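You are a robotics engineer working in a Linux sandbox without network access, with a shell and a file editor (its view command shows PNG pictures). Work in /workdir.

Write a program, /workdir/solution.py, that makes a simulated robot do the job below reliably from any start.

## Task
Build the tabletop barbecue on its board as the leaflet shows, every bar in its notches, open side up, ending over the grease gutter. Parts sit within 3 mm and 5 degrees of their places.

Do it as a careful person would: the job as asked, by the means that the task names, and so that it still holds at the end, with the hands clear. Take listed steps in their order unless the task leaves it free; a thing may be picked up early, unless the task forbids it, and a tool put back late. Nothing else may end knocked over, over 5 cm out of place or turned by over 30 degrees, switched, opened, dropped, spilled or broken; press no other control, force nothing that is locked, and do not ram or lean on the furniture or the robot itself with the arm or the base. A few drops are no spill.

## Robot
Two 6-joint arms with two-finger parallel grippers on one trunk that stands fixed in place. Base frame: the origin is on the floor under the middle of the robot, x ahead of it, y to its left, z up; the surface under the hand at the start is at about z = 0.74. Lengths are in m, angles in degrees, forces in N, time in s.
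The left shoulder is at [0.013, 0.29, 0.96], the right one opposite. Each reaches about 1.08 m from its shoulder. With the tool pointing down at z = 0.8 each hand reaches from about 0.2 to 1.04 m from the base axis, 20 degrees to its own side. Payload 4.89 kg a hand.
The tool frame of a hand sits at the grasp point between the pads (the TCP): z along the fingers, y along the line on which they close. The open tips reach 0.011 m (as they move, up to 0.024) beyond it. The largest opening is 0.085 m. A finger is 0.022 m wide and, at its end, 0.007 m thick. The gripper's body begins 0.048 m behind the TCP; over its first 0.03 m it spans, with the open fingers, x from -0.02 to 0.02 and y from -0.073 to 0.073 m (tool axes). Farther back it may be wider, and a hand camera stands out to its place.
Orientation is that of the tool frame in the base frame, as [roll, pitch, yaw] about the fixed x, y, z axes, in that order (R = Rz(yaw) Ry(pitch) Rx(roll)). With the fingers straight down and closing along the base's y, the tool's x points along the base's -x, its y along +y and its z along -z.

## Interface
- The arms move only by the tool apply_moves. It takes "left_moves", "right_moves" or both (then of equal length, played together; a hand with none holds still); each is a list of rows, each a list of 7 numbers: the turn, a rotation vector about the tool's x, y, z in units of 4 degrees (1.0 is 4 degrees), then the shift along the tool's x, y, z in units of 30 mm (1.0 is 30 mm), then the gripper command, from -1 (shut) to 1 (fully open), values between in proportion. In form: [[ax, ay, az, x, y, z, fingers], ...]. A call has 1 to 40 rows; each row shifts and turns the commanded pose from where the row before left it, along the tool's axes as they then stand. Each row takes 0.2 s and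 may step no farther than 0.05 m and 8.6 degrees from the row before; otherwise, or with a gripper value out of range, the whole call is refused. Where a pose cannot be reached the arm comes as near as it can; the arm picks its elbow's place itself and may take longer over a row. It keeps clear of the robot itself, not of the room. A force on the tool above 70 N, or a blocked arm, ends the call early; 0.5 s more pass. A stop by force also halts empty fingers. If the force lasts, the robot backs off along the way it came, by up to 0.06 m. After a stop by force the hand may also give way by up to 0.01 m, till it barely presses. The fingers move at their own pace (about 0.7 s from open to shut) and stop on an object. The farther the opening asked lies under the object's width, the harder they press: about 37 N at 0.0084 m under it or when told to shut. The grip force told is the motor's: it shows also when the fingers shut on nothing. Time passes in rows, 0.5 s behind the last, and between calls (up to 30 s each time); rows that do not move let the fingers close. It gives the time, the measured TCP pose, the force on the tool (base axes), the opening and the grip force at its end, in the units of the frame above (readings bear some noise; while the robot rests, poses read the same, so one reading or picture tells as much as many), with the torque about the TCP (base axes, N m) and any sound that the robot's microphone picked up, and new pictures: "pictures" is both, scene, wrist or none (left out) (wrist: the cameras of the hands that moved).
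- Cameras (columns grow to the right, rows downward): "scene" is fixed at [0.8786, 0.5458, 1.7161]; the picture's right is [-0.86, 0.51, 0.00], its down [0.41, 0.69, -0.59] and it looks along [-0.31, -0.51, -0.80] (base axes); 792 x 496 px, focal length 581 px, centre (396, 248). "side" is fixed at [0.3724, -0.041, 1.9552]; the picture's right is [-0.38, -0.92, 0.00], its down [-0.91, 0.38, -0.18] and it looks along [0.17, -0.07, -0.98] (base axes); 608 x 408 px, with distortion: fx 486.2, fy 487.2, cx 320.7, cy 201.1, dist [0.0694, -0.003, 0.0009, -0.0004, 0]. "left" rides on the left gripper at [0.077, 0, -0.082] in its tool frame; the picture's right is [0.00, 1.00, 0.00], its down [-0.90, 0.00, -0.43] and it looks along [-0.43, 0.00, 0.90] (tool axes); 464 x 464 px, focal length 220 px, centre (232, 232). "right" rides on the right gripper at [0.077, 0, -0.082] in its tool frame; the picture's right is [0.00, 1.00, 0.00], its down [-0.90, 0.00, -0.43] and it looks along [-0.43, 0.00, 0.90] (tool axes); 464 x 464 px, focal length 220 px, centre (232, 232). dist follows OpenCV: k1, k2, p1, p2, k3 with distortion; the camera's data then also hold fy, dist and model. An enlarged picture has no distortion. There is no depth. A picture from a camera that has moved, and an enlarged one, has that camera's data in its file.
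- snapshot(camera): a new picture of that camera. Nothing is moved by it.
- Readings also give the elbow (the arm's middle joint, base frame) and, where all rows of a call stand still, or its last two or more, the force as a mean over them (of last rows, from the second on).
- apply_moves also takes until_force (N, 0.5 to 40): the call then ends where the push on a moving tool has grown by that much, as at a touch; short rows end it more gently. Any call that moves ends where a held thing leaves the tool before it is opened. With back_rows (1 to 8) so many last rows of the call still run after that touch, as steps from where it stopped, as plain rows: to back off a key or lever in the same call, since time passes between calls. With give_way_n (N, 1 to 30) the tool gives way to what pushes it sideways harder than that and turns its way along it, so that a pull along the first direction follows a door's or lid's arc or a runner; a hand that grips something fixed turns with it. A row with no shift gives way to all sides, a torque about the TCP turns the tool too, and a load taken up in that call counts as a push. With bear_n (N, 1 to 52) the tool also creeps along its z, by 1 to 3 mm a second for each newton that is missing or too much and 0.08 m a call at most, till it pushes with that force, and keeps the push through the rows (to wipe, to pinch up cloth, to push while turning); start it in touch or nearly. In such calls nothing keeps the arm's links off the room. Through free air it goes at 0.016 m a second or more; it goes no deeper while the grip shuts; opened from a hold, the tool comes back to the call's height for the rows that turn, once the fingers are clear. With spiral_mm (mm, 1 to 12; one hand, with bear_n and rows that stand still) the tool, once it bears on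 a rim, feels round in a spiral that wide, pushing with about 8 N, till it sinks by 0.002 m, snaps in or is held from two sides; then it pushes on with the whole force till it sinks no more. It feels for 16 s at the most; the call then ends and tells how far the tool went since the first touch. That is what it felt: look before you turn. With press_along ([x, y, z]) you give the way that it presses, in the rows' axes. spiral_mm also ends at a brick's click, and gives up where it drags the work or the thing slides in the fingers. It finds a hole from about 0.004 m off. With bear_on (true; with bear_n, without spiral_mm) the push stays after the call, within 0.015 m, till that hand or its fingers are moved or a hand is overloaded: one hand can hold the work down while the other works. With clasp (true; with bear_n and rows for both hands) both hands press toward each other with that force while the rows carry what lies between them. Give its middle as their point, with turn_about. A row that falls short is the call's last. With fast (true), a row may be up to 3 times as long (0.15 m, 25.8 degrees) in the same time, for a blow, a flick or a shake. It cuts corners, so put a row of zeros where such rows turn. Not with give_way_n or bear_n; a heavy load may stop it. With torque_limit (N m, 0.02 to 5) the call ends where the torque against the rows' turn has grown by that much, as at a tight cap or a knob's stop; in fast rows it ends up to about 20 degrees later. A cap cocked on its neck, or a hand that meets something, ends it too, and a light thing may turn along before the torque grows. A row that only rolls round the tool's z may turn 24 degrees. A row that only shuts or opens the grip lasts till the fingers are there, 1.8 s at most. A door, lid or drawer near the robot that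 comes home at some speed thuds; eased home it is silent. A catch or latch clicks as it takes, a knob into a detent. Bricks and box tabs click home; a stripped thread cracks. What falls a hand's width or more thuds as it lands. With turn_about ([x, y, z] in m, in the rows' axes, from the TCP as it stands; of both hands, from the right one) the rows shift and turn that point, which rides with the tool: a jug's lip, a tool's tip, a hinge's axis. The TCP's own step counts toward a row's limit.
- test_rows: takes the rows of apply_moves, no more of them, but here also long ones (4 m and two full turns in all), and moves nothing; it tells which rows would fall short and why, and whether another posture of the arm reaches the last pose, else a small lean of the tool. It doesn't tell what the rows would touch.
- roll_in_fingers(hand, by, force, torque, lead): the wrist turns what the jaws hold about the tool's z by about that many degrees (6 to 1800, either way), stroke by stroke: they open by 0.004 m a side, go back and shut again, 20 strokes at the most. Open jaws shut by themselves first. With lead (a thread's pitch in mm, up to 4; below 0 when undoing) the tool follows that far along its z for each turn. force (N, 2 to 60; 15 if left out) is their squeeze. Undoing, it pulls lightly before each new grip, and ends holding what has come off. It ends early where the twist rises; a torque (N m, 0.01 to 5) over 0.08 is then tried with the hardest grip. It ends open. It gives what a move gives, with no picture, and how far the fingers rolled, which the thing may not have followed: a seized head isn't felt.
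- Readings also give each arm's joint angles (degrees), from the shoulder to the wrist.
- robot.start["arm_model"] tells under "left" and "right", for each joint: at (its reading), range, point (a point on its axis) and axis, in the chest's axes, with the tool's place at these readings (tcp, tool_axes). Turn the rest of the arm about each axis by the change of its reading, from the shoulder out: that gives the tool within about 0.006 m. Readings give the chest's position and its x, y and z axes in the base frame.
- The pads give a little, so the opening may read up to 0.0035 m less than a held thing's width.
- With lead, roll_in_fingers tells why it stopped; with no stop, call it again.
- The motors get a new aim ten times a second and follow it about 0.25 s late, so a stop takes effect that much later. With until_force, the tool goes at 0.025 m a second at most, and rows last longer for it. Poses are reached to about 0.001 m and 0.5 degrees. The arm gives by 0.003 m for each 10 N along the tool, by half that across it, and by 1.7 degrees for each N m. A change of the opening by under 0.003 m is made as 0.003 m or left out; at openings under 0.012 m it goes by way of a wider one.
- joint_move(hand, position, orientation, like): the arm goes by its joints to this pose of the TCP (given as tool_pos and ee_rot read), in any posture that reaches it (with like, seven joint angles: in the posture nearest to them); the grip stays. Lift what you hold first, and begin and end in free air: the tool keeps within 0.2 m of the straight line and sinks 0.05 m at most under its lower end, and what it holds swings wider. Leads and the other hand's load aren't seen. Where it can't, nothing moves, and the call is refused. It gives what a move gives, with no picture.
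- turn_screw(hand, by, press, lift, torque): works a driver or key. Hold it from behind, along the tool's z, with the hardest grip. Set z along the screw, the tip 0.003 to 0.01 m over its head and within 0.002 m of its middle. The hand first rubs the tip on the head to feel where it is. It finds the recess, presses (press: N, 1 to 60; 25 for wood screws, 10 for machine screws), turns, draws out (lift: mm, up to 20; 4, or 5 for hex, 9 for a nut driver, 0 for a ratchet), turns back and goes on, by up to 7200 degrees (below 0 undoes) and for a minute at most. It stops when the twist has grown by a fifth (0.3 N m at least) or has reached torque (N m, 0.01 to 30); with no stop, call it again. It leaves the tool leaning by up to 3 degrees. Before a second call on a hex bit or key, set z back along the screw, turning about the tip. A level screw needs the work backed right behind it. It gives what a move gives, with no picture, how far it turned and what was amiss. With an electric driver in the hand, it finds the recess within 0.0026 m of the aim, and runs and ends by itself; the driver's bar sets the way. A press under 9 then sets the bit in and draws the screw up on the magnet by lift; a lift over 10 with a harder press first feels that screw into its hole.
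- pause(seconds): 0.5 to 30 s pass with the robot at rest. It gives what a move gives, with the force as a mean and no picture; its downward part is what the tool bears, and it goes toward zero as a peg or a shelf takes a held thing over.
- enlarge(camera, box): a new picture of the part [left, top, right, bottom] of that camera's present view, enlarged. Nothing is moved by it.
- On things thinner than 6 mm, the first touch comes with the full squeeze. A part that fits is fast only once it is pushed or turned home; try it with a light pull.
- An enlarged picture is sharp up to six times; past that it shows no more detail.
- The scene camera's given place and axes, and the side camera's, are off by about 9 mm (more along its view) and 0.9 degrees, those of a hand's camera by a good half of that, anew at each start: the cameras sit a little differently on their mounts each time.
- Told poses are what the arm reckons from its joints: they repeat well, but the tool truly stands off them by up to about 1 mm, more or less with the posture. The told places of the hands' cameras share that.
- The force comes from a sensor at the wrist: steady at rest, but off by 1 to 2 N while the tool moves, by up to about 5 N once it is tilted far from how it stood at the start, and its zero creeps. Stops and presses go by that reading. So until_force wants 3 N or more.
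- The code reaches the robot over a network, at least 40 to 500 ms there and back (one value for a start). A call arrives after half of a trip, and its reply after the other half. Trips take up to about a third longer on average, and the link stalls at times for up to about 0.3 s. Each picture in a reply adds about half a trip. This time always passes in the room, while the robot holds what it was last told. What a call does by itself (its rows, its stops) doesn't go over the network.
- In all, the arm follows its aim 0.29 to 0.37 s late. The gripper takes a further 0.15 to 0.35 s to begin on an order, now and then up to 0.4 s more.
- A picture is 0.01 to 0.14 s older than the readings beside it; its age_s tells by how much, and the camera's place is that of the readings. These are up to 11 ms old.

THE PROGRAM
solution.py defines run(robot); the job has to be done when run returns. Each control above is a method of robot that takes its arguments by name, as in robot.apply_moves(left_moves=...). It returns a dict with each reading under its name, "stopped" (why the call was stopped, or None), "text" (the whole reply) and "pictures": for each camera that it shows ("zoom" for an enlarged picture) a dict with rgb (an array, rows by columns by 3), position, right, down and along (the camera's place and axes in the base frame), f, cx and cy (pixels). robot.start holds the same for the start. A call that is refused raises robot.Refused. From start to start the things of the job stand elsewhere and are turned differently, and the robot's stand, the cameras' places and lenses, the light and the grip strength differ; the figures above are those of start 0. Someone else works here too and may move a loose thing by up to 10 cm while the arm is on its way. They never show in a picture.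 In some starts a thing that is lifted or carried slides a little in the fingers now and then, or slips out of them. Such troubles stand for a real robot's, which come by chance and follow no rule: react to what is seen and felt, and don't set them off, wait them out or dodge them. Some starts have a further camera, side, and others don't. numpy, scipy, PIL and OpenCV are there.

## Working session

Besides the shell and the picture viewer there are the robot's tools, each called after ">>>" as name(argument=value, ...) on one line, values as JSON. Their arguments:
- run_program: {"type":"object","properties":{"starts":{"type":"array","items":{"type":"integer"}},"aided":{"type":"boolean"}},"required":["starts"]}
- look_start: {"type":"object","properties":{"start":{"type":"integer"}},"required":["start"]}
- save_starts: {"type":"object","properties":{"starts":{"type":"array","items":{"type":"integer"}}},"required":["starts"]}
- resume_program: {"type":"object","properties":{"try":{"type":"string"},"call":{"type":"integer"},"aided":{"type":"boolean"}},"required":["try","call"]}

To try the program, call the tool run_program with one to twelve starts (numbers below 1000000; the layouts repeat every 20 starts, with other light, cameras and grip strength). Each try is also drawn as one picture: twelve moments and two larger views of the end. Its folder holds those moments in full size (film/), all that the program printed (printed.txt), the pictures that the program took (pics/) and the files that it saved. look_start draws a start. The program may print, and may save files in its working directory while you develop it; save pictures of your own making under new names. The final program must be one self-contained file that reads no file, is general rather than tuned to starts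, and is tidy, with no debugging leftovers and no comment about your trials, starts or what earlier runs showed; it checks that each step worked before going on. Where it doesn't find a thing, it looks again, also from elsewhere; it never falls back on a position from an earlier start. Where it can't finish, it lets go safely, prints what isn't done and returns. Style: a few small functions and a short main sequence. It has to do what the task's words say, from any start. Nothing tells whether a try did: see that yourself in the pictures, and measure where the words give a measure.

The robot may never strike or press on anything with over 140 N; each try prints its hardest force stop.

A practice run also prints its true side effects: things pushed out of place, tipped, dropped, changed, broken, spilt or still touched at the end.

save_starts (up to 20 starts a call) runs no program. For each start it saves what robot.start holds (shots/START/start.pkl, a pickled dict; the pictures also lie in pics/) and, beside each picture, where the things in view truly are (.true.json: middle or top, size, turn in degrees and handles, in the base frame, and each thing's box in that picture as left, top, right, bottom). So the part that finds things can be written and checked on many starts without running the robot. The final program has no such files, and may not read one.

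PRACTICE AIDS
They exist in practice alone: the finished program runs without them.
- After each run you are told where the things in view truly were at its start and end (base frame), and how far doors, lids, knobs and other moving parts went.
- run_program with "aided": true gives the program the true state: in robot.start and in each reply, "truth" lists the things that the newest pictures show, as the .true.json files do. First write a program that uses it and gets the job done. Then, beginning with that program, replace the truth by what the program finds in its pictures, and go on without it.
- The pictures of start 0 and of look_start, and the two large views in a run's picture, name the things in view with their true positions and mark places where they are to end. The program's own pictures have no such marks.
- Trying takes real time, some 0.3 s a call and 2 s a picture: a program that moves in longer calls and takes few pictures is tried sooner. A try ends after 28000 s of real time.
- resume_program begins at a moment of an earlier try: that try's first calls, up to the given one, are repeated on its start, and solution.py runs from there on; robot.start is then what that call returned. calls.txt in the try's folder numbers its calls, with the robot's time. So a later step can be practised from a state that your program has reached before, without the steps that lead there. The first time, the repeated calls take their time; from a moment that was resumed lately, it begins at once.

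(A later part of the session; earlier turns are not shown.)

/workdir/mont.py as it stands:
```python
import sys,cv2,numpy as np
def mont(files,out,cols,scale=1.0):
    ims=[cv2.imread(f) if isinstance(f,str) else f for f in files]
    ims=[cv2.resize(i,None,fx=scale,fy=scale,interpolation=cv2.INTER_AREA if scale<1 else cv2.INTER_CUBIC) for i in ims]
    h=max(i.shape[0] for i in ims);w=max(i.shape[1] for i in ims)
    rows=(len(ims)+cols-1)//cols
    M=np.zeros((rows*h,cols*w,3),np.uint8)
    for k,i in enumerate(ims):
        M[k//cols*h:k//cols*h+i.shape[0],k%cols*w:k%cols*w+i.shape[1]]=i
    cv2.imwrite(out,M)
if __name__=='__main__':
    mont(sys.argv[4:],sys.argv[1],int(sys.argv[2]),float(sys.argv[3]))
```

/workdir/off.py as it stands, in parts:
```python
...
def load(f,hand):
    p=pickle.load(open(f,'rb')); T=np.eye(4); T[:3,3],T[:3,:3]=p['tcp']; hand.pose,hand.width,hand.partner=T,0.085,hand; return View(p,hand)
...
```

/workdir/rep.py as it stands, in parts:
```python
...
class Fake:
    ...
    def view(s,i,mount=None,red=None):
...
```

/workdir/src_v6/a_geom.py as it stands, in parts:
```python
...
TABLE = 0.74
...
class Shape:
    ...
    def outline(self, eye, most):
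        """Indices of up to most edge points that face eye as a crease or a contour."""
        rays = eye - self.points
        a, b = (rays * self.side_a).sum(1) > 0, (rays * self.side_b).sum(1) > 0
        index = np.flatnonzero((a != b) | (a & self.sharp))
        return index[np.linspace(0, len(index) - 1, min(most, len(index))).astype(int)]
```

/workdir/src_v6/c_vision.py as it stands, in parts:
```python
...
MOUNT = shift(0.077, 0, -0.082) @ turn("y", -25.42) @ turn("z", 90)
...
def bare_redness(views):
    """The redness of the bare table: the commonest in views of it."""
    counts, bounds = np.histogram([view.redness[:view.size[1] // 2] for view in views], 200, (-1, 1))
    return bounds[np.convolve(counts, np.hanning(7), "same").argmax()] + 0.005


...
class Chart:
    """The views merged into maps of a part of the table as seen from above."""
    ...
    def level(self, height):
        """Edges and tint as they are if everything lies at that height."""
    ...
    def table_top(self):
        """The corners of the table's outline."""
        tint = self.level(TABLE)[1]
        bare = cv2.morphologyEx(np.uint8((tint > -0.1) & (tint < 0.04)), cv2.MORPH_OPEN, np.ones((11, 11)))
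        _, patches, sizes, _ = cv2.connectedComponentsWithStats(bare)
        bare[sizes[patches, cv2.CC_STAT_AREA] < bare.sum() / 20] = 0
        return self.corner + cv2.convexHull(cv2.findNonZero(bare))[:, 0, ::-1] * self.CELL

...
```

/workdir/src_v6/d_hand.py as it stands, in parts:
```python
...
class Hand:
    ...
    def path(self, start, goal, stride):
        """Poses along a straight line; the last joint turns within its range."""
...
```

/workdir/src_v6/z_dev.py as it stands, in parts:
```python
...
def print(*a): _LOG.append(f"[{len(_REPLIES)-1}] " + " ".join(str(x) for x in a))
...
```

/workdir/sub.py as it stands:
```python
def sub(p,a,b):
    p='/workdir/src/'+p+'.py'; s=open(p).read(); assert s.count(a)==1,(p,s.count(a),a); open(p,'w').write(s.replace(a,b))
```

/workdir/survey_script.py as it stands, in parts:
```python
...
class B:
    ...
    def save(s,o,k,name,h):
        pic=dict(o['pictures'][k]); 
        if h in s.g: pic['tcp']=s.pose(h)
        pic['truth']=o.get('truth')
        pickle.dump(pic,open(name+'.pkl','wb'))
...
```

View /workdir/v/a.png

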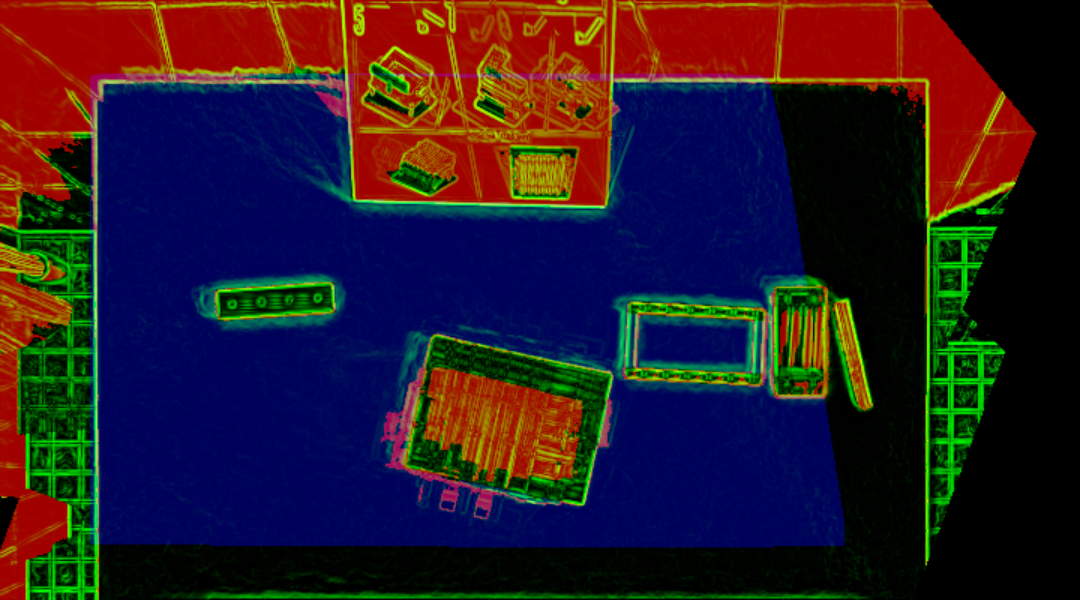

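```bash
cd /workdir; cat > t30.py <<'EOF'
# cache first-survey table maps
from rep import *
from builtins import print
os.makedirs('maps',exist_ok=True)
for d in sorted(sum((glob.glob('runs/'+g) for g in sys.argv[1:]),[])):
    if not os.path.exists(d+'/rec.pkl'): continue
    F=Fake(d[5:]); C=[i for i,r in enumerate(F.R) if r['pictures'] and i][:16]; V=[F.view(c) for c in C]
    for part in V[:8],V[8:]:
        r=bare_redness(part)
        for v in part: v.hand.table_redness=r
    e,t=Chart(V).level(TABLE)
    for v in V: v.hand.mount=MOUNT
    e0,t0=Chart(V).level(TABLE)
    np.save('maps/'+d[5:],np.array([abs(e),t,abs(e0),t0],np.float16))
EOF
(timeout 570 python3 t30.py '009_*' '011_*' '015_*' & timeout 570 python3 t30.py '016_*' '017_*'; wait); cat > t31.py <<'EOF'
from rep import *
from builtins import print
out=[]
for f in sorted(glob.glob('maps/*.npy')):
    m=np.load(f).astype(np.float32); s=f[5:8]+'/'+f[14:-4]
    for e,t in (m[:2],m[2:]):
        ch=Chart([]); ch.level=lambda h:(e,t); T=ch.table_top(); s+=' %.0f,%.0f,%.0f'%(T[:,0].max()*100,np.ptp(T[:,1])*100,cv2.contourArea(np.float32(T))/np.ptp(T,axis=0).prod()*100)
    out.append((int(f[14:-4])%20,s))
print(' | '.join(s for _,s in sorted(out)))
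EOF
python3 - <<'EOF'
from sub import sub
sub('c_vision','''        """The corners of the table's outline."""
        tint = self.level(TABLE)[1]
        bare = cv2.morphologyEx(np.uint8((tint > -0.1) & (tint < 0.04)), cv2.MORPH_OPEN, np.ones((11, 11)))
        _, patches, sizes, _ = cv2.connectedComponentsWithStats(bare)
        bare[sizes[patches, cv2.CC_STAT_AREA] < bare.sum() / 20] = 0
''','''        """The corners of the table's outline: round the large, smooth patches that reach into the near half."""
        edges, tint = self.level(TABLE)
        bare = cv2.morphologyEx(np.uint8((abs(tint) < 0.11) & (abs(edges) < 0.15)), cv2.MORPH_OPEN, np.ones((11, 11)))
        _, patches, stats, _ = cv2.connectedComponentsWithStats(bare)
        bare &= ((stats[:, cv2.CC_STAT_AREA] > bare.sum() / 20) & (stats[:, cv2.CC_STAT_TOP] < len(bare) / 2))[patches]
''')
EOF
python3 t31.py
```

```text
015/40 107,139,92 106,134,92 | 016/60 108,139,99 107,139,99 | 017/60 107,139,99 107,139,99 | 009/1 108,139,97 108,140,96 | 011/1 107,139,99 108,139,99 | 015/41 107,139,99 107,140,99 | 016/61 108,139,99 107,139,100 | 009/2 107,139,83 107,140,82 | 015/42 85,128,78 106,128,92 | 017/62 107,139,99 107,138,100 | 009/3 120,146,83 120,146,83 | 015/43 117,139,99 118,140,99 | 016/43 117,139,99 118,140,99 | 017/43 117,139,99 117,140,100 | 017/63 117,139,100 118,139,100 | 009/4 108,139,89 108,140,88 | 015/44 107,139,99 107,140,99 | 017/64 107,139,100 107,139,100 | 009/5 107,139,97 107,138,97 | 015/45 106,139,81 106,140,82 | 017/65 107,139,100 109,138,99 | 009/6 112,139,98 112,139,98 | 011/6 112,139,99 112,139,100 | 015/46 112,110,77 112,112,76 | 016/46 112,111,77 112,113,76 | 017/66 112,107,88 112,106,89 | 009/7 112,117,69 112,117,69 | 011/7 112,125,71 112,120,74 | 015/47 112,139,92 112,135,94 | 017/67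 112,139,99 111,139,99 | 009/8 107,118,70 107,120,72 | 015/48 107,139,99 107,138,100 | 017/68 107,139,99 108,139,99 | 009/9 107,139,98 108,140,97 | 011/9 107,139,99 108,140,99 | 015/49 107,139,99 107,140,99 | 017/69 108,139,99 107,139,99 | 009/10 118,139,99 118,138,98 | 015/50 117,139,82 116,139,83 | 017/70 119,126,76 118,127,84 | 011/11 62,118,93 61,116,86 | 015/51 117,139,88 117,139,99 | 017/71 117,139,79 117,140,81 | 011/12 107,113,57 107,108,62 | 016/52 107,139,94 108,140,92 | 011/13 108,139,99 108,138,99 | 016/53 107,139,99 107,139,100 | 011/14 107,139,100 108,139,99 | 016/54 120,139,93 120,138,93 | 011/15 107,139,99 108,140,98 | 016/55 107,75,82 106,96,76 | 009/16 112,105,80 114,105,82 | 016/56 112,112,78 112,112,89 | 009/17 113,127,95 113,126,95 | 016/57 112,139,99 112,138,99 | 011/18 112,136,96 113,133,96 | 016/58 112,122,74 111,123,74 | 011/19 117,139,100 117,139,87 | 016/59 117,139,80 116,138,80
```

```bash
cd /workdir && ls && wc -l src/*.py && cat t31.py && grep -n "def table_top" -A45 src/c_vision.py && grep -n "def table_top" -A30 src_v6/c_vision.py
```

```text
build.sh
corr0.pkl
dry.py
lg.sh
lib0.py
ls.py
lsq.sh
m1.py
m2.py
m3.py
m4.py
maps
meas.py
mont.py
off.py
ov.py
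pic.py
pics
rep.py
runs
shots
solution.py
src
src_v1
src_v2
src_v3
src_v4
src_v5
src_v6
start0
sub.py
summ.py
summ2.py
survey_script.py
t1.py
t10.py
t11.py
t12.py
t13.py
t14.py
t15.py
t16.py
t17.py
t18.py
t19.py
t2.py
t20.py
t21.py
t22.py
t23.py
t24.py
t25.py
t26.py
t27.py
t28.py
t29.py
t3.py
t30.py
t31.py
t4.py
t5.py
t6.py
t7.py
t8.py
t9.py
tr.py
v
  138 src/a_geom.py
  230 src/b_parts.py
  300 src/c_vision.py
  147 src/d_hand.py
  217 src/e_scene.py
   86 src/f_plan.py
  328 src/g_job.py
   55 src/z_dev.py
 1501 total
from rep import *
from builtins import print
out=[]
for f in sorted(glob.glob('maps/*.npy')):
    m=np.load(f).astype(np.float32); s=f[5:8]+'/'+f[14:-4]
    for e,t in (m[:2],m[2:]):
        ch=Chart([]); ch.level=lambda h:(e,t); T=ch.table_top(); s+=' %.0f,%.0f,%.0f'%(T[:,0].max()*100,np.ptp(T[:,1])*100,cv2.contourArea(np.float32(T))/np.ptp(T,axis=0).prod()*100)
    out.append((int(f[14:-4])%20,s))
print(' | '.join(s for _,s in sorted(out)))
256:    def table_top(self):
257-        """The corners of the table's outline: round the large, smooth patches that reach into the near half."""
258-        edges, tint = self.level(TABLE)
259-        bare = cv2.morphologyEx(np.uint8((abs(tint) < 0.11) & (abs(edges) < 0.15)), cv2.MORPH_OPEN, np.ones((11, 11)))
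260-        _, patches, stats, _ = cv2.connectedComponentsWithStats(bare)
261-        bare &= ((stats[:, cv2.CC_STAT_AREA] > bare.sum() / 20) & (stats[:, cv2.CC_STAT_TOP] < len(bare) / 2))[patches]
262-        return self.corner + cv2.convexHull(cv2.findNonZero(bare))[:, 0, ::-1] * self.CELL
263-
264-    def mask(self, polygons):
265-        mask = np.zeros(self.cells, np.uint8)
266-        for polygon in polygons:
267-            cv2.fillConvexPoly(mask, np.rint((polygon[:, :2] - self.corner) / self.CELL).astype(np.int32)[:, ::-1], 1)
268-        return cv2.dilate(mask, np.ones((3, 3))) > 0
269-
270-    def guesses(self, kind, rest, free, count):
271-        """Scores and likeliest poses in the free cells of a thing that lies as rest, but for its place and heading."""
272-        height = rest[2, 3] + kind.level if lean(rest) < 1 else apply(rest, kind.corners)[:, 2].max() - 2 * MM
273-        edges, tint = self.level(height)
274-        maps = fft.fft2(np.array([edges * free, kind.has_tint(tint) * free], np.complex64))
275-        eye = apply(inv(rest), (0.01, 0.02, 9))
276-        index = kind.outline(eye, 2000)
277-        index = index[~kind.hides(eye, kind.points[index], 1e-4)]
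278-        points, tangents = apply(rest, kind.points[index]), kind.tangents[index] @ rest[:3, :3].T
279-        strokes = -(tangents[:, 1] + 1j * tangents[:, 0]) ** 2 * kind.lengths[index] * kind.rarity[index]
280-        strokes *= np.exp(-((points[:, 2] - height) / 0.03) ** 2)
281-        spots = apply(rest, kind.spots[~kind.hides(eye, kind.spots, 1e-4)])
282-        spots = spots[spots[:, 2] < height + 0.05]
283-        best, best_yaw = np.full(self.cells, -9, np.float32), np.zeros(self.cells)
284-        for yaw in range(0, 360 // len(kind.twins) if lean(rest) < 1 else 360, 3):
285-            stamps = np.zeros((2, *self.cells), np.complex64)
286-            values = strokes / abs(strokes).sum() * np.exp(-2j * np.radians(yaw)), 0.5 / len(spots)
287-            for stamp, places, value in zip(stamps, (points, spots), values):
288-                np.add.at(stamp, tuple(np.rint(apply(turn("z", yaw), places)[:, :2].T / self.CELL).astype(int)), value)
289-            score = fft.ifft2((maps * fft.fft2(stamps).conj()).sum(0)).real
290-            best_yaw[score > best] = yaw
291-            best = np.maximum(best, score)
292-        peaks = np.argwhere(best == cv2.dilate(best, np.ones((9, 9))))
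293-        peaks = sorted(map(tuple, peaks), key=lambda cell: -best[cell])[:count]
294-        return [(best[cell], shift(*self.corner + np.array(cell) * self.CELL) @ turn("z", best_yaw[cell]) @ rest)
295-                for cell in peaks]
296-
297-    def best_views(self, kind, pose, count=4):
298-        points = apply(pose, kind.spots[:40])
299-        return sorted(self.views, key=lambda view: -view.shows(points, ()).sum()
300-                      / norm(view.camera[:3, 3] - pose[:3, 3]) ** 2)[:count]
256:    def table_top(self):
257-        """The corners of the table's outline."""
258-        tint = self.level(TABLE)[1]
259-        bare = cv2.morphologyEx(np.uint8((tint > -0.1) & (tint < 0.04)), cv2.MORPH_OPEN, np.ones((11, 11)))
260-        _, patches, sizes, _ = cv2.connectedComponentsWithStats(bare)
261-        bare[sizes[patches, cv2.CC_STAT_AREA] < bare.sum() / 20] = 0
262-        return self.corner + cv2.convexHull(cv2.findNonZero(bare))[:, 0, ::-1] * self.CELL
263-
264-    def mask(self, polygons):
265-        mask = np.zeros(self.cells, np.uint8)
266-        for polygon in polygons:
267-            cv2.fillConvexPoly(mask, np.rint((polygon[:, :2] - self.corner) / self.CELL).astype(np.int32)[:, ::-1], 1)
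268-        return cv2.dilate(mask, np.ones((3, 3))) > 0
269-
270-    def guesses(self, kind, rest, free, count):
271-        """Scores and likeliest poses in the free cells of a thing that lies as rest, but for its place and heading."""
272-        height = rest[2, 3] + kind.level if lean(rest) < 1 else apply(rest, kind.corners)[:, 2].max() - 2 * MM
273-        edges, tint = self.level(height)
274-        maps = fft.fft2(np.array([edges * free, kind.has_tint(tint) * free], np.complex64))
275-        eye = apply(inv(rest), (0.01, 0.02, 9))
276-        index = kind.outline(eye, 2000)
277-        index = index[~kind.hides(eye, kind.points[index], 1e-4)]
278-        points, tangents = apply(rest, kind.points[index]), kind.tangents[index] @ rest[:3, :3].T
279-        strokes = -(tangents[:, 1] + 1j * tangents[:, 0]) ** 2 * kind.lengths[index] * kind.rarity[index]
280-        strokes *= np.exp(-((points[:, 2] - height) / 0.03) ** 2)
281-        spots = apply(rest, kind.spots[~kind.hides(eye, kind.spots, 1e-4)])
282-        spots = spots[spots[:, 2] < height + 0.05]
283-        best, best_yaw = np.full(self.cells, -9, np.float32), np.zeros(self.cells)
284-        for yaw in range(0, 360 // len(kind.twins) if lean(rest) < 1 else 360, 3):
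285-            stamps = np.zeros((2, *self.cells), np.complex64)
286-            values = strokes / abs(strokes).sum() * np.exp(-2j * np.radians(yaw)), 0.5 / len(spots)
```

```bash
cd /workdir && cat src/a_geom.py src/b_parts.py
```

```text
import collections
import copy
import functools
import itertools

import cv2
import numpy as np
from scipy import fft
from scipy.spatial import cKDTree
from scipy.spatial.distance import cdist
from scipy.spatial.transform import Rotation

MM = 0.001
TABLE = 0.74
UP = np.array([0.0, 0.0, 1.0])


# ---------------------------------------------------------------- poses (4 x 4 matrices)

def shift(x=0.0, y=0.0, z=0.0):
    pose = np.eye(4)
    pose[:3, 3] = x, y, z
    return pose


def turn(axis, degrees):
    pose = np.eye(4)
    pose[:3, :3] = Rotation.from_euler(axis, degrees, degrees=True).as_matrix()
    return pose


def twist(step):
    """The pose (or poses) for a shift (m) followed by a rotation vector (rad)."""
    pose = np.tile(np.eye(4), (*step.shape[:-1], 1, 1))
    pose[..., :3, 3], pose[..., :3, :3] = step[..., :3], Rotation.from_rotvec(step[..., 3:]).as_matrix()
    return pose


inv = np.linalg.inv
norm = np.linalg.norm


def unit(v):
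    return v / (norm(v, axis=-1, keepdims=True) + 1e-12)


def apply(pose, points):
    return np.asarray(points) @ pose[:3, :3].T + pose[:3, 3]


def heading(pose):
    return np.degrees(np.arctan2(pose[1, 0], pose[0, 0]))


def lean(pose):
    return np.degrees(np.arccos(np.clip(pose[2, 2], -1, 1)))


def apart(a, b):
    """Distance (m) and angle (degrees) between two poses."""
    cosine = (np.trace(a[:3, :3].T @ b[:3, :3]) - 1) / 2
    return norm(a[:3, 3] - b[:3, 3]), np.degrees(np.arccos(np.clip(cosine, -1, 1)))


# ---------------------------------------------------------------- solids (drawn in mm)

def loft(rings):
    """Faces of the solid that joins a row of rings, wound so that they face outward."""
    rings = np.asarray(rings, float) * MM
    faces = [rings[0][::-1], rings[-1]]
    for a, b in zip(rings, rings[1:]):
        faces += [np.array([a[i - 1], a[i], b[i], b[i - 1]]) for i in range(len(a))]
    volume = sum(face[0] @ np.cross(face, np.roll(face, -1, 0)).sum(0) for face in faces)
    return faces if volume > 0 else [face[::-1] for face in faces]


def prism(outline, axis, start, end):
    return loft([np.insert(np.array(outline, float), axis, at, 1) for at in (start, end)])


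def block(x0, x1, y0, y1, z0, z1):
    return prism([(x0, y0), (x1, y0), (x1, y1), (x0, y1)], 2, z0, z1)


def turned(steps, axis=2, centre=(0, 0), sides=20):
    """A round solid from (radius, place along the axis) pairs."""
    angles = np.arange(sides) * 2 * np.pi / sides
    circle = np.c_[np.cos(angles), np.sin(angles)]
    return loft([np.insert(circle * radius + centre, axis, at, 1) for radius, at in steps])


def tray(half_x, half_y, height, wall):
    corners = np.array([(-1, -1), (1, -1), (1, 1), (-1, 1)])
    return loft([np.insert(corners * np.array([half_x - inset, half_y - inset], float), 2, z, 1)
                 for inset, z in ((0, 0), (0, height), (wall, height), (wall, wall))])


class Shape:
    """Points along the edges of a solid, and its triangles for hiding what lies behind it."""

    def __init__(self, faces, spacing=4 * MM):
        normals = [unit(np.cross(face, np.roll(face, -1, 0)).sum(0)) for face in faces]
        edges = {}
        for face, normal in zip(faces, normals):
            corners = [tuple(corner) for corner in face.round(7)]
            for ends in zip(corners, corners[1:] + corners[:1]):
                edges.setdefault(tuple(sorted(ends)), []).append(normal)
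        rows, lengths = [], []
        for ends, sides in edges.items():
            a, b = np.array(ends)
            count = int(norm(b - a) / spacing) + 1
            rows += [(a + (b - a) * (i + 0.5) / count, unit(b - a), *sides[:2]) for i in range(count)]
            lengths += [norm(b - a) / count] * count
        self.points, self.tangents, self.side_a, self.side_b = np.array(rows).transpose(1, 0, 2)
        self.lengths = np.array(lengths)
        self.sharp = (self.side_a * self.side_b).sum(1) < 0.85
        fans = [(f[0], f[i], f[i + 1], n) for f, n in zip(faces, normals) for i in range(1, len(f) - 1)]
        self.triangles, self.normals = np.array(fans)[:, :3], np.array(fans)[:, 3]
        self.corners = np.unique(np.vstack(faces), axis=0)

    def hides(self, eye, points, slack=0.002, see_through=False):
        """Which points lie behind the solid as seen from eye (both in the solid's frame)."""
        cones = self.triangles - eye
        volumes = np.linalg.det(cones)
        front = (see_through | ((cones[:, 0] * self.normals).sum(1) < 0)) & (abs(volumes) > 1e-13)
        weights = ((points - eye) @ inv(cones[front]).transpose(2, 1, 0)).astype(np.float32)
        behind = (weights.min(0) > 0) & (weights.sum(0) > 1 + slack)
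        return behind @ -np.sign(volumes[front]) > 0.5

    def contains(self, points):
        return self.hides(np.array([0.31, 0.43, 0.59]), points, 0, see_through=True)

    def outline(self, eye, most):
        """Indices of up to most edge points that face eye as a crease or a contour."""
        rays = eye - self.points
        a, b = (rays * self.side_a).sum(1) > 0, (rays * self.side_b).sum(1) > 0
        index = np.flatnonzero((a != b) | (a & self.sharp))
        return index[np.linspace(0, len(index) - 1, min(most, len(index))).astype(int)]


# ---------------------------------------------------------------- the parts

SAME, HALF_TURN, DOWN = np.eye(4), turn("z", 180), turn("y", 180)


class Kind(Shape):
    """A kind of thing. Its origin is the middle of its underside and x runs along its length.

    tint: how much redder than the table it looks; level: height (mm) of its clearest edges;
    sure: the likeness from which it counts as seen; twins: the turns that leave it the same.
    """

    def __init__(self, name, count, faces, tint, level, sure, twins=(SAME, HALF_TURN)):
        super().__init__(faces)
        self.name, self.count, self.tint, self.level, self.sure, self.twins = name, count, tint, level * MM, sure, twins
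        self.middle = shift(z=self.corners[:, 2].max() / 2)
        random = np.random.default_rng(0)
        a, b, c = self.triangles.transpose(1, 0, 2)
        areas = np.maximum((np.cross(b - a, c - a) * self.normals).sum(1), 0) / 2
        picks = random.choice(len(areas), 400 + int(areas.sum() / (7 * MM) ** 2), p=areas / areas.sum())
        spots = (random.dirichlet((1, 1, 1), len(picks))[:, :, None] * self.triangles[picks]).sum(1)
        solid = self.contains(spots - 0.3 * MM * self.normals[picks])
        self.spots, self.spot_normals = spots[solid], self.normals[picks][solid]
        self.cloud = np.vstack([self.spots, self.points[self.sharp]])
        along = abs(self.tangents).argmax(1)
        self.rarity = np.bincount(along, self.lengths, 3)[along] ** -0.5

    def has_tint(self, tint):
        return (tint > self.tint[0]) & (tint < self.tint[1])


HOLES = [(x, y) for x in (-126, 126) for y in (-60, 60)]
NOTCHES = [-90, -54, -18, 18, 54, 90]


def board_faces():
    faces = block(-149.7, 149.7, -109.7, 109.7, 0, 24)
    for hole in HOLES:
        faces += turned([(5.6, 23.9), (5.6, 24)], centre=hole, sides=12)
    return faces


def firebox_faces():
    faces = tray(112, 82, 58, 2)
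    hook = [(-82, 23), (-114, 23), (-114, 34), (-111, 34), (-111, 26), (-82, 26)]
    for side in (-1, 1):
        faces += block(side * 112, side * 138, -74, 74, 0, 2)
        faces += prism(hook, 0, side * 70 - 6, side * 70 + 6)
        faces += turned([(8, -28), (8, 28)], 1, (side * 140, 36), 16)
    for hole in HOLES:
        faces += turned([(6, 1.9), (6, 2)], centre=hole, sides=12)
    return faces


def grate_faces():
    faces = block(-14, 14, -11, 11, 15, 16.5) + turned([(8, 24), (8, 38)])
    for i in range(10):
        faces += turned([(1.5, -105), (1.5, 105)], 0, ((i - 4.5) * 16.25, 15), 12)
    for x in (-93, 93):
        faces += turned([(1.5, -72), (1.5, 72)], 1, (x, 12), 12)
        for y in (-70, 70):
            faces += block(x - 1.2, x + 1.2, y - 1.2, y + 1.2, 0, 11)
    return faces


def notched(end, depth):
    """The outline of a strip with six notches in its top, from the outline of one of its ends."""
    half, top = list(end), end[-1][1]
    for x in NOTCHES[:2:-1]:
        half += [(x + 4.5 + depth, top), (x + 4.7, top - depth), (x - 4.7, top - depth), (x - 4.5 - depth, top)]
    return half + [(-x, z) for x, z in half[::-1]]


def rail_faces():
    return prism(notched([(105, 0), (109, 4), (109, 8.5), (122, 8.5), (122, 34)], 7), 1, -2, 2)


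def bar_faces():
    half = [(4, 0), (10, 6), (10, 16), (8.8, 16), (8.8, 6.5), (3.5, 1.2)]
    return prism(half + [(-y, z) for y, z in half[::-1]], 0, -92, 92)


def leg_faces():
    return turned([(3.4, 0), (5, 2.5), (5, 12), (8, 12), (8, 54), (5, 54), (5, 63.5), (3.4, 66)], sides=24)


def rack_faces():
    faces, outline = [], notched([(111, 0), (111, 18)], 6)
    for side in (-1, 1):
        faces += prism(outline, 0, side * 48, side * 61) + block(-48, 48, side * 99, side * 111, 0, 8)
    return faces


def stand_faces():
    faces = block(-88, 88, -40, 40, 0, 12)
    for x, span in itertools.product((-70, 70), ((-40, -25), (-19, 19), (25, 40))):
        faces += block(x - 8, x + 8, *span, 12, 26)
    return faces


STEEL, BLACK, WOOD, RED, ANY = (0.05, 0.26), (0.08, 0.35), (0.2, 0.58), (0.3, 9), (-9, 9)
SPINS = [turn("z", angle) for angle in range(0, 360, 30)]
LEG_ENDS = SAME, shift(z=66 * MM) @ DOWN
BOARD = Kind("board", 1, board_faces(), RED, 24, 0.5)
LEG = Kind("leg", 4, leg_faces(), (0.02, 0.35), 60, 0.3, [spin @ end for spin in SPINS for end in LEG_ENDS])
FIREBOX = Kind("firebox", 1, firebox_faces(), BLACK, 58, 0.45, [SAME])
GRATE = Kind("coal grate", 1, grate_faces(), ANY, 15, 0.4)
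GUTTER = Kind("grease gutter", 1, tray(106, 12.5, 20, 1.2), RED, 16, 0.45)
RAIL = Kind("notched rail", 2, rail_faces(), ANY, 32, 0.35)
BAR = Kind("grill bar", 6, bar_faces(), STEEL, 12, 0.48)
HOLDER = Kind("leg holder", 1, block(-94.7, 94.7, -21.6, 21.6, 0, 20), WOOD, 20, 0.55)
STAND = Kind("rail stand", 1, stand_faces(), WOOD, 14, 0.35)
RACK = Kind("bar rack", 1, rack_faces(), WOOD, 14, 0.33)
LEAFLET = Kind("leaflet", 1, prism([(0, 0), (0, 3), (154, 262), (200, 0)], 1, -212, 212), STEEL, 3, 0.6, [SAME])
FIREBOX.rarity[FIREBOX.points[:, 1] < -83 * MM] *= 3
LEG.rarity = np.where(abs(LEG.tangents[:, 2]) > 0.5, 1, 0.6)
GRATE.rarity[norm(GRATE.points[:, :2], axis=1) < 19 * MM] *= 3


def lying(kind, axis, degrees):
    """The pose of a thing that lies turned over on the plane z = 0."""
    pose = turn(axis, degrees) @ inv(kind.middle)
    return shift(z=-apply(pose, kind.corners)[:, 2].min()) @ pose


FALLEN = {
    LEG: [lying(LEG, "y", 90)],
    RAIL: [lying(RAIL, "x", angle) for angle in (0, 90)],
    GUTTER: [lying(GUTTER, "x", angle) for angle in (0, 90, 180)],
    BAR: [lying(BAR, "x", angle) for angle in (0, 45, 90, 180)],
}
ROLLS = {RAIL: [90, 180, 270], GUTTER: [90, 180, 270], BAR: range(30, 360, 30)}
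SOCKETS = {
    (LEG, HOLDER): [shift(x * MM, 0, 8 * MM) for x in (-72, -24, 24, 72)],
    (LEG, BOARD): [shift(x * MM, y * MM, 12 * MM) for x, y in HOLES],
    (RAIL, STAND): [shift(0, y * MM, 12 * MM) for y in (-22, 22)],
    (BAR, RACK): [shift(0, y * MM, 12 * MM) for y in NOTCHES],
    (RACK, BAR): [shift(0, y * MM, -12 * MM) for y in (-90, -54, 54, 90)],
}

Step = collections.namedtuple("Step", "kind base seat depth")
STEPS = [
    *(Step(LEG, BOARD, socket, 12 * MM) for socket in SOCKETS[LEG, BOARD]),
    Step(FIREBOX, BOARD, shift(z=66 * MM), 12 * MM),
    Step(GRATE, FIREBOX, shift(z=3.3 * MM), 55 * MM),
    Step(GUTTER, FIREBOX, shift(0, -96.5 * MM, 26 * MM), 32 * MM),
    *(Step(RAIL, FIREBOX, shift(0, y * MM, z * MM), (58 - z) * MM) for y, z in ((-52, 34), (52, 37.5))),
    *(Step(BAR, FIREBOX, shift(x * MM, -8 * MM, 62.5 * MM) @ turn("zx", (90, 1.9)), 7 * MM) for x in NOTCHES),
]


# ---------------------------------------------------------------- the gripper

WIDE = 0.085


def tip_reach(opening):
    """How far the fingertips stand beyond the TCP at an opening."""
    return np.sqrt(0.05715 ** 2 - (opening / 2 - 0.0048) ** 2) - 0.0325


def hand_boxes(opening):
    """The gripper and its camera as boxes (x0, x1, y0, y1, z0, z1 in mm, tool frame)."""
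    half, tip = opening / MM / 2, tip_reach(opening) / MM
    boxes = [(-20, 20, -60 - half / 3, 60 + half / 3, -100, -46), (-60, 100, -42, 42, -150, -84)]
    for side in (-1, 1):
        for wide, inner, outer, top, end in ((11, 0, 7, 38, 0), (7.5, 7, 13.5, 38, 6), (15, 0, 36, 72, 37),
                                             (18, 36, 46 - half / 3, 72, 46)):
            boxes.append((-wide, wide, *sorted((side * (half + inner), side * (half + outer))), tip - top, tip - end))
    return np.array(boxes)


@functools.lru_cache(None)
def hand_shape(opening_mm):
    """What of the gripper can hide things from a camera."""
    boxes = np.delete(hand_boxes(opening_mm * MM), 1, 0) + np.array([-1.5, 1.5, -0.1, 0.1, -1.5, 1.5])
    boxes[0, 5] = -57
    return Shape([face for box in boxes for face in block(*box)], spacing=1)


@functools.lru_cache(None)
def hand_cloud(opening):
    return Shape([face for box in hand_boxes(opening) for face in block(*box)], spacing=6 * MM).points


def gap(boxes, points):
    """The least distance (up to 4 cm) from boxes to points; below zero where a point is inside."""
    low, high = boxes[:, None, ::2] * MM, boxes[:, None, 1::2] * MM
    points = points[((points > low.min(0) - 0.04) & (points < high.max(0) + 0.04)).all(1)]
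    return np.maximum(low - points, points - high).max(2).min(initial=0.04)


Grip = collections.namedtuple("Grip", "pose width opening cost")


def grips(frames, width, opening, places=(0,), leans=(0, -15, 15, -30, 30)):
    """Grips with the fingertips at the origin of each frame, coming down its z and closing along its y."""
    return [Grip(frame @ shift(x * MM, 0, 8 * MM) @ turn("y", tilt) @ side @ DOWN @ shift(z=8 * MM - tip_reach(width * MM)),
                 width * MM, opening * MM, abs(x) / 30 + abs(tilt) / 15)
            for frame in frames for x in places for tilt in leans for side in (SAME, HALF_TURN)]


def fallen_grips(kind):
    """Grips from above, across the whole width, on a long part that has fallen over."""
    found = []
    for rest in FALLEN[kind]:
        sides = apply(rest, kind.corners)[:, 1]
        width = np.ptp(sides) / MM
        for twin in kind.twins if lean(rest) > 1 else ():
            frame = twin @ inv(rest) @ shift(0, (sides.min() + sides.max()) / 2)
            for height, leans in [(-5, (0,)), (0.5, (0,)), (-1, (-30, 30)), (5, (-30, 30))][:4 - (kind is RAIL)]:
                found += grips([frame @ shift(z=height * MM)], width, width + 7, (-40, 40, -70, 70), leans)
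    return found


ALONG = (0, -25, 25, -50, 50, -75, 75)
LEG_SIDES = [spin @ turn("y", 90) for spin in SPINS]
GRIPS = {
    LEG: grips([end @ spin @ shift(z=29 * MM) for spin in SPINS[:6] for end in LEG_ENDS], 16, 32, leans=(0, -20, 20))
    + grips([LEG.middle @ side @ shift(z=-MM) for side in LEG_SIDES], 16, 28, leans=(-45, 45))
    + grips([LEG.middle @ side @ shift(z=-6 * MM) for side in LEG_SIDES], 16, 28, (-21, 21), (0,))
    + grips([LEG.middle @ side @ shift(z=-4 * MM) @ turn("z", 90) for side in LEG_SIDES], 66, 78, (0, -6, 6), (0, 15)),
    FIREBOX: grips([shift(0, y * MM, 24 * MM) for y in (-81, 81)], 3, 24, (0, -30, 30), (0, -15, 15)),
    GRATE: grips([spin @ shift(z=20 * MM) for spin in SPINS[:6]], 16, 36),
    GUTTER: grips([shift(0, y * MM, 6 * MM) for y in (-11, 11)], 3, 14, ALONG) + fallen_grips(GUTTER),
    RAIL: grips([shift(z=9 * MM)], 4, 20, ALONG) + fallen_grips(RAIL),
    BAR: grips([shift(z=8.5 * MM)], 20, 26, ALONG) + fallen_grips(BAR),
}
```

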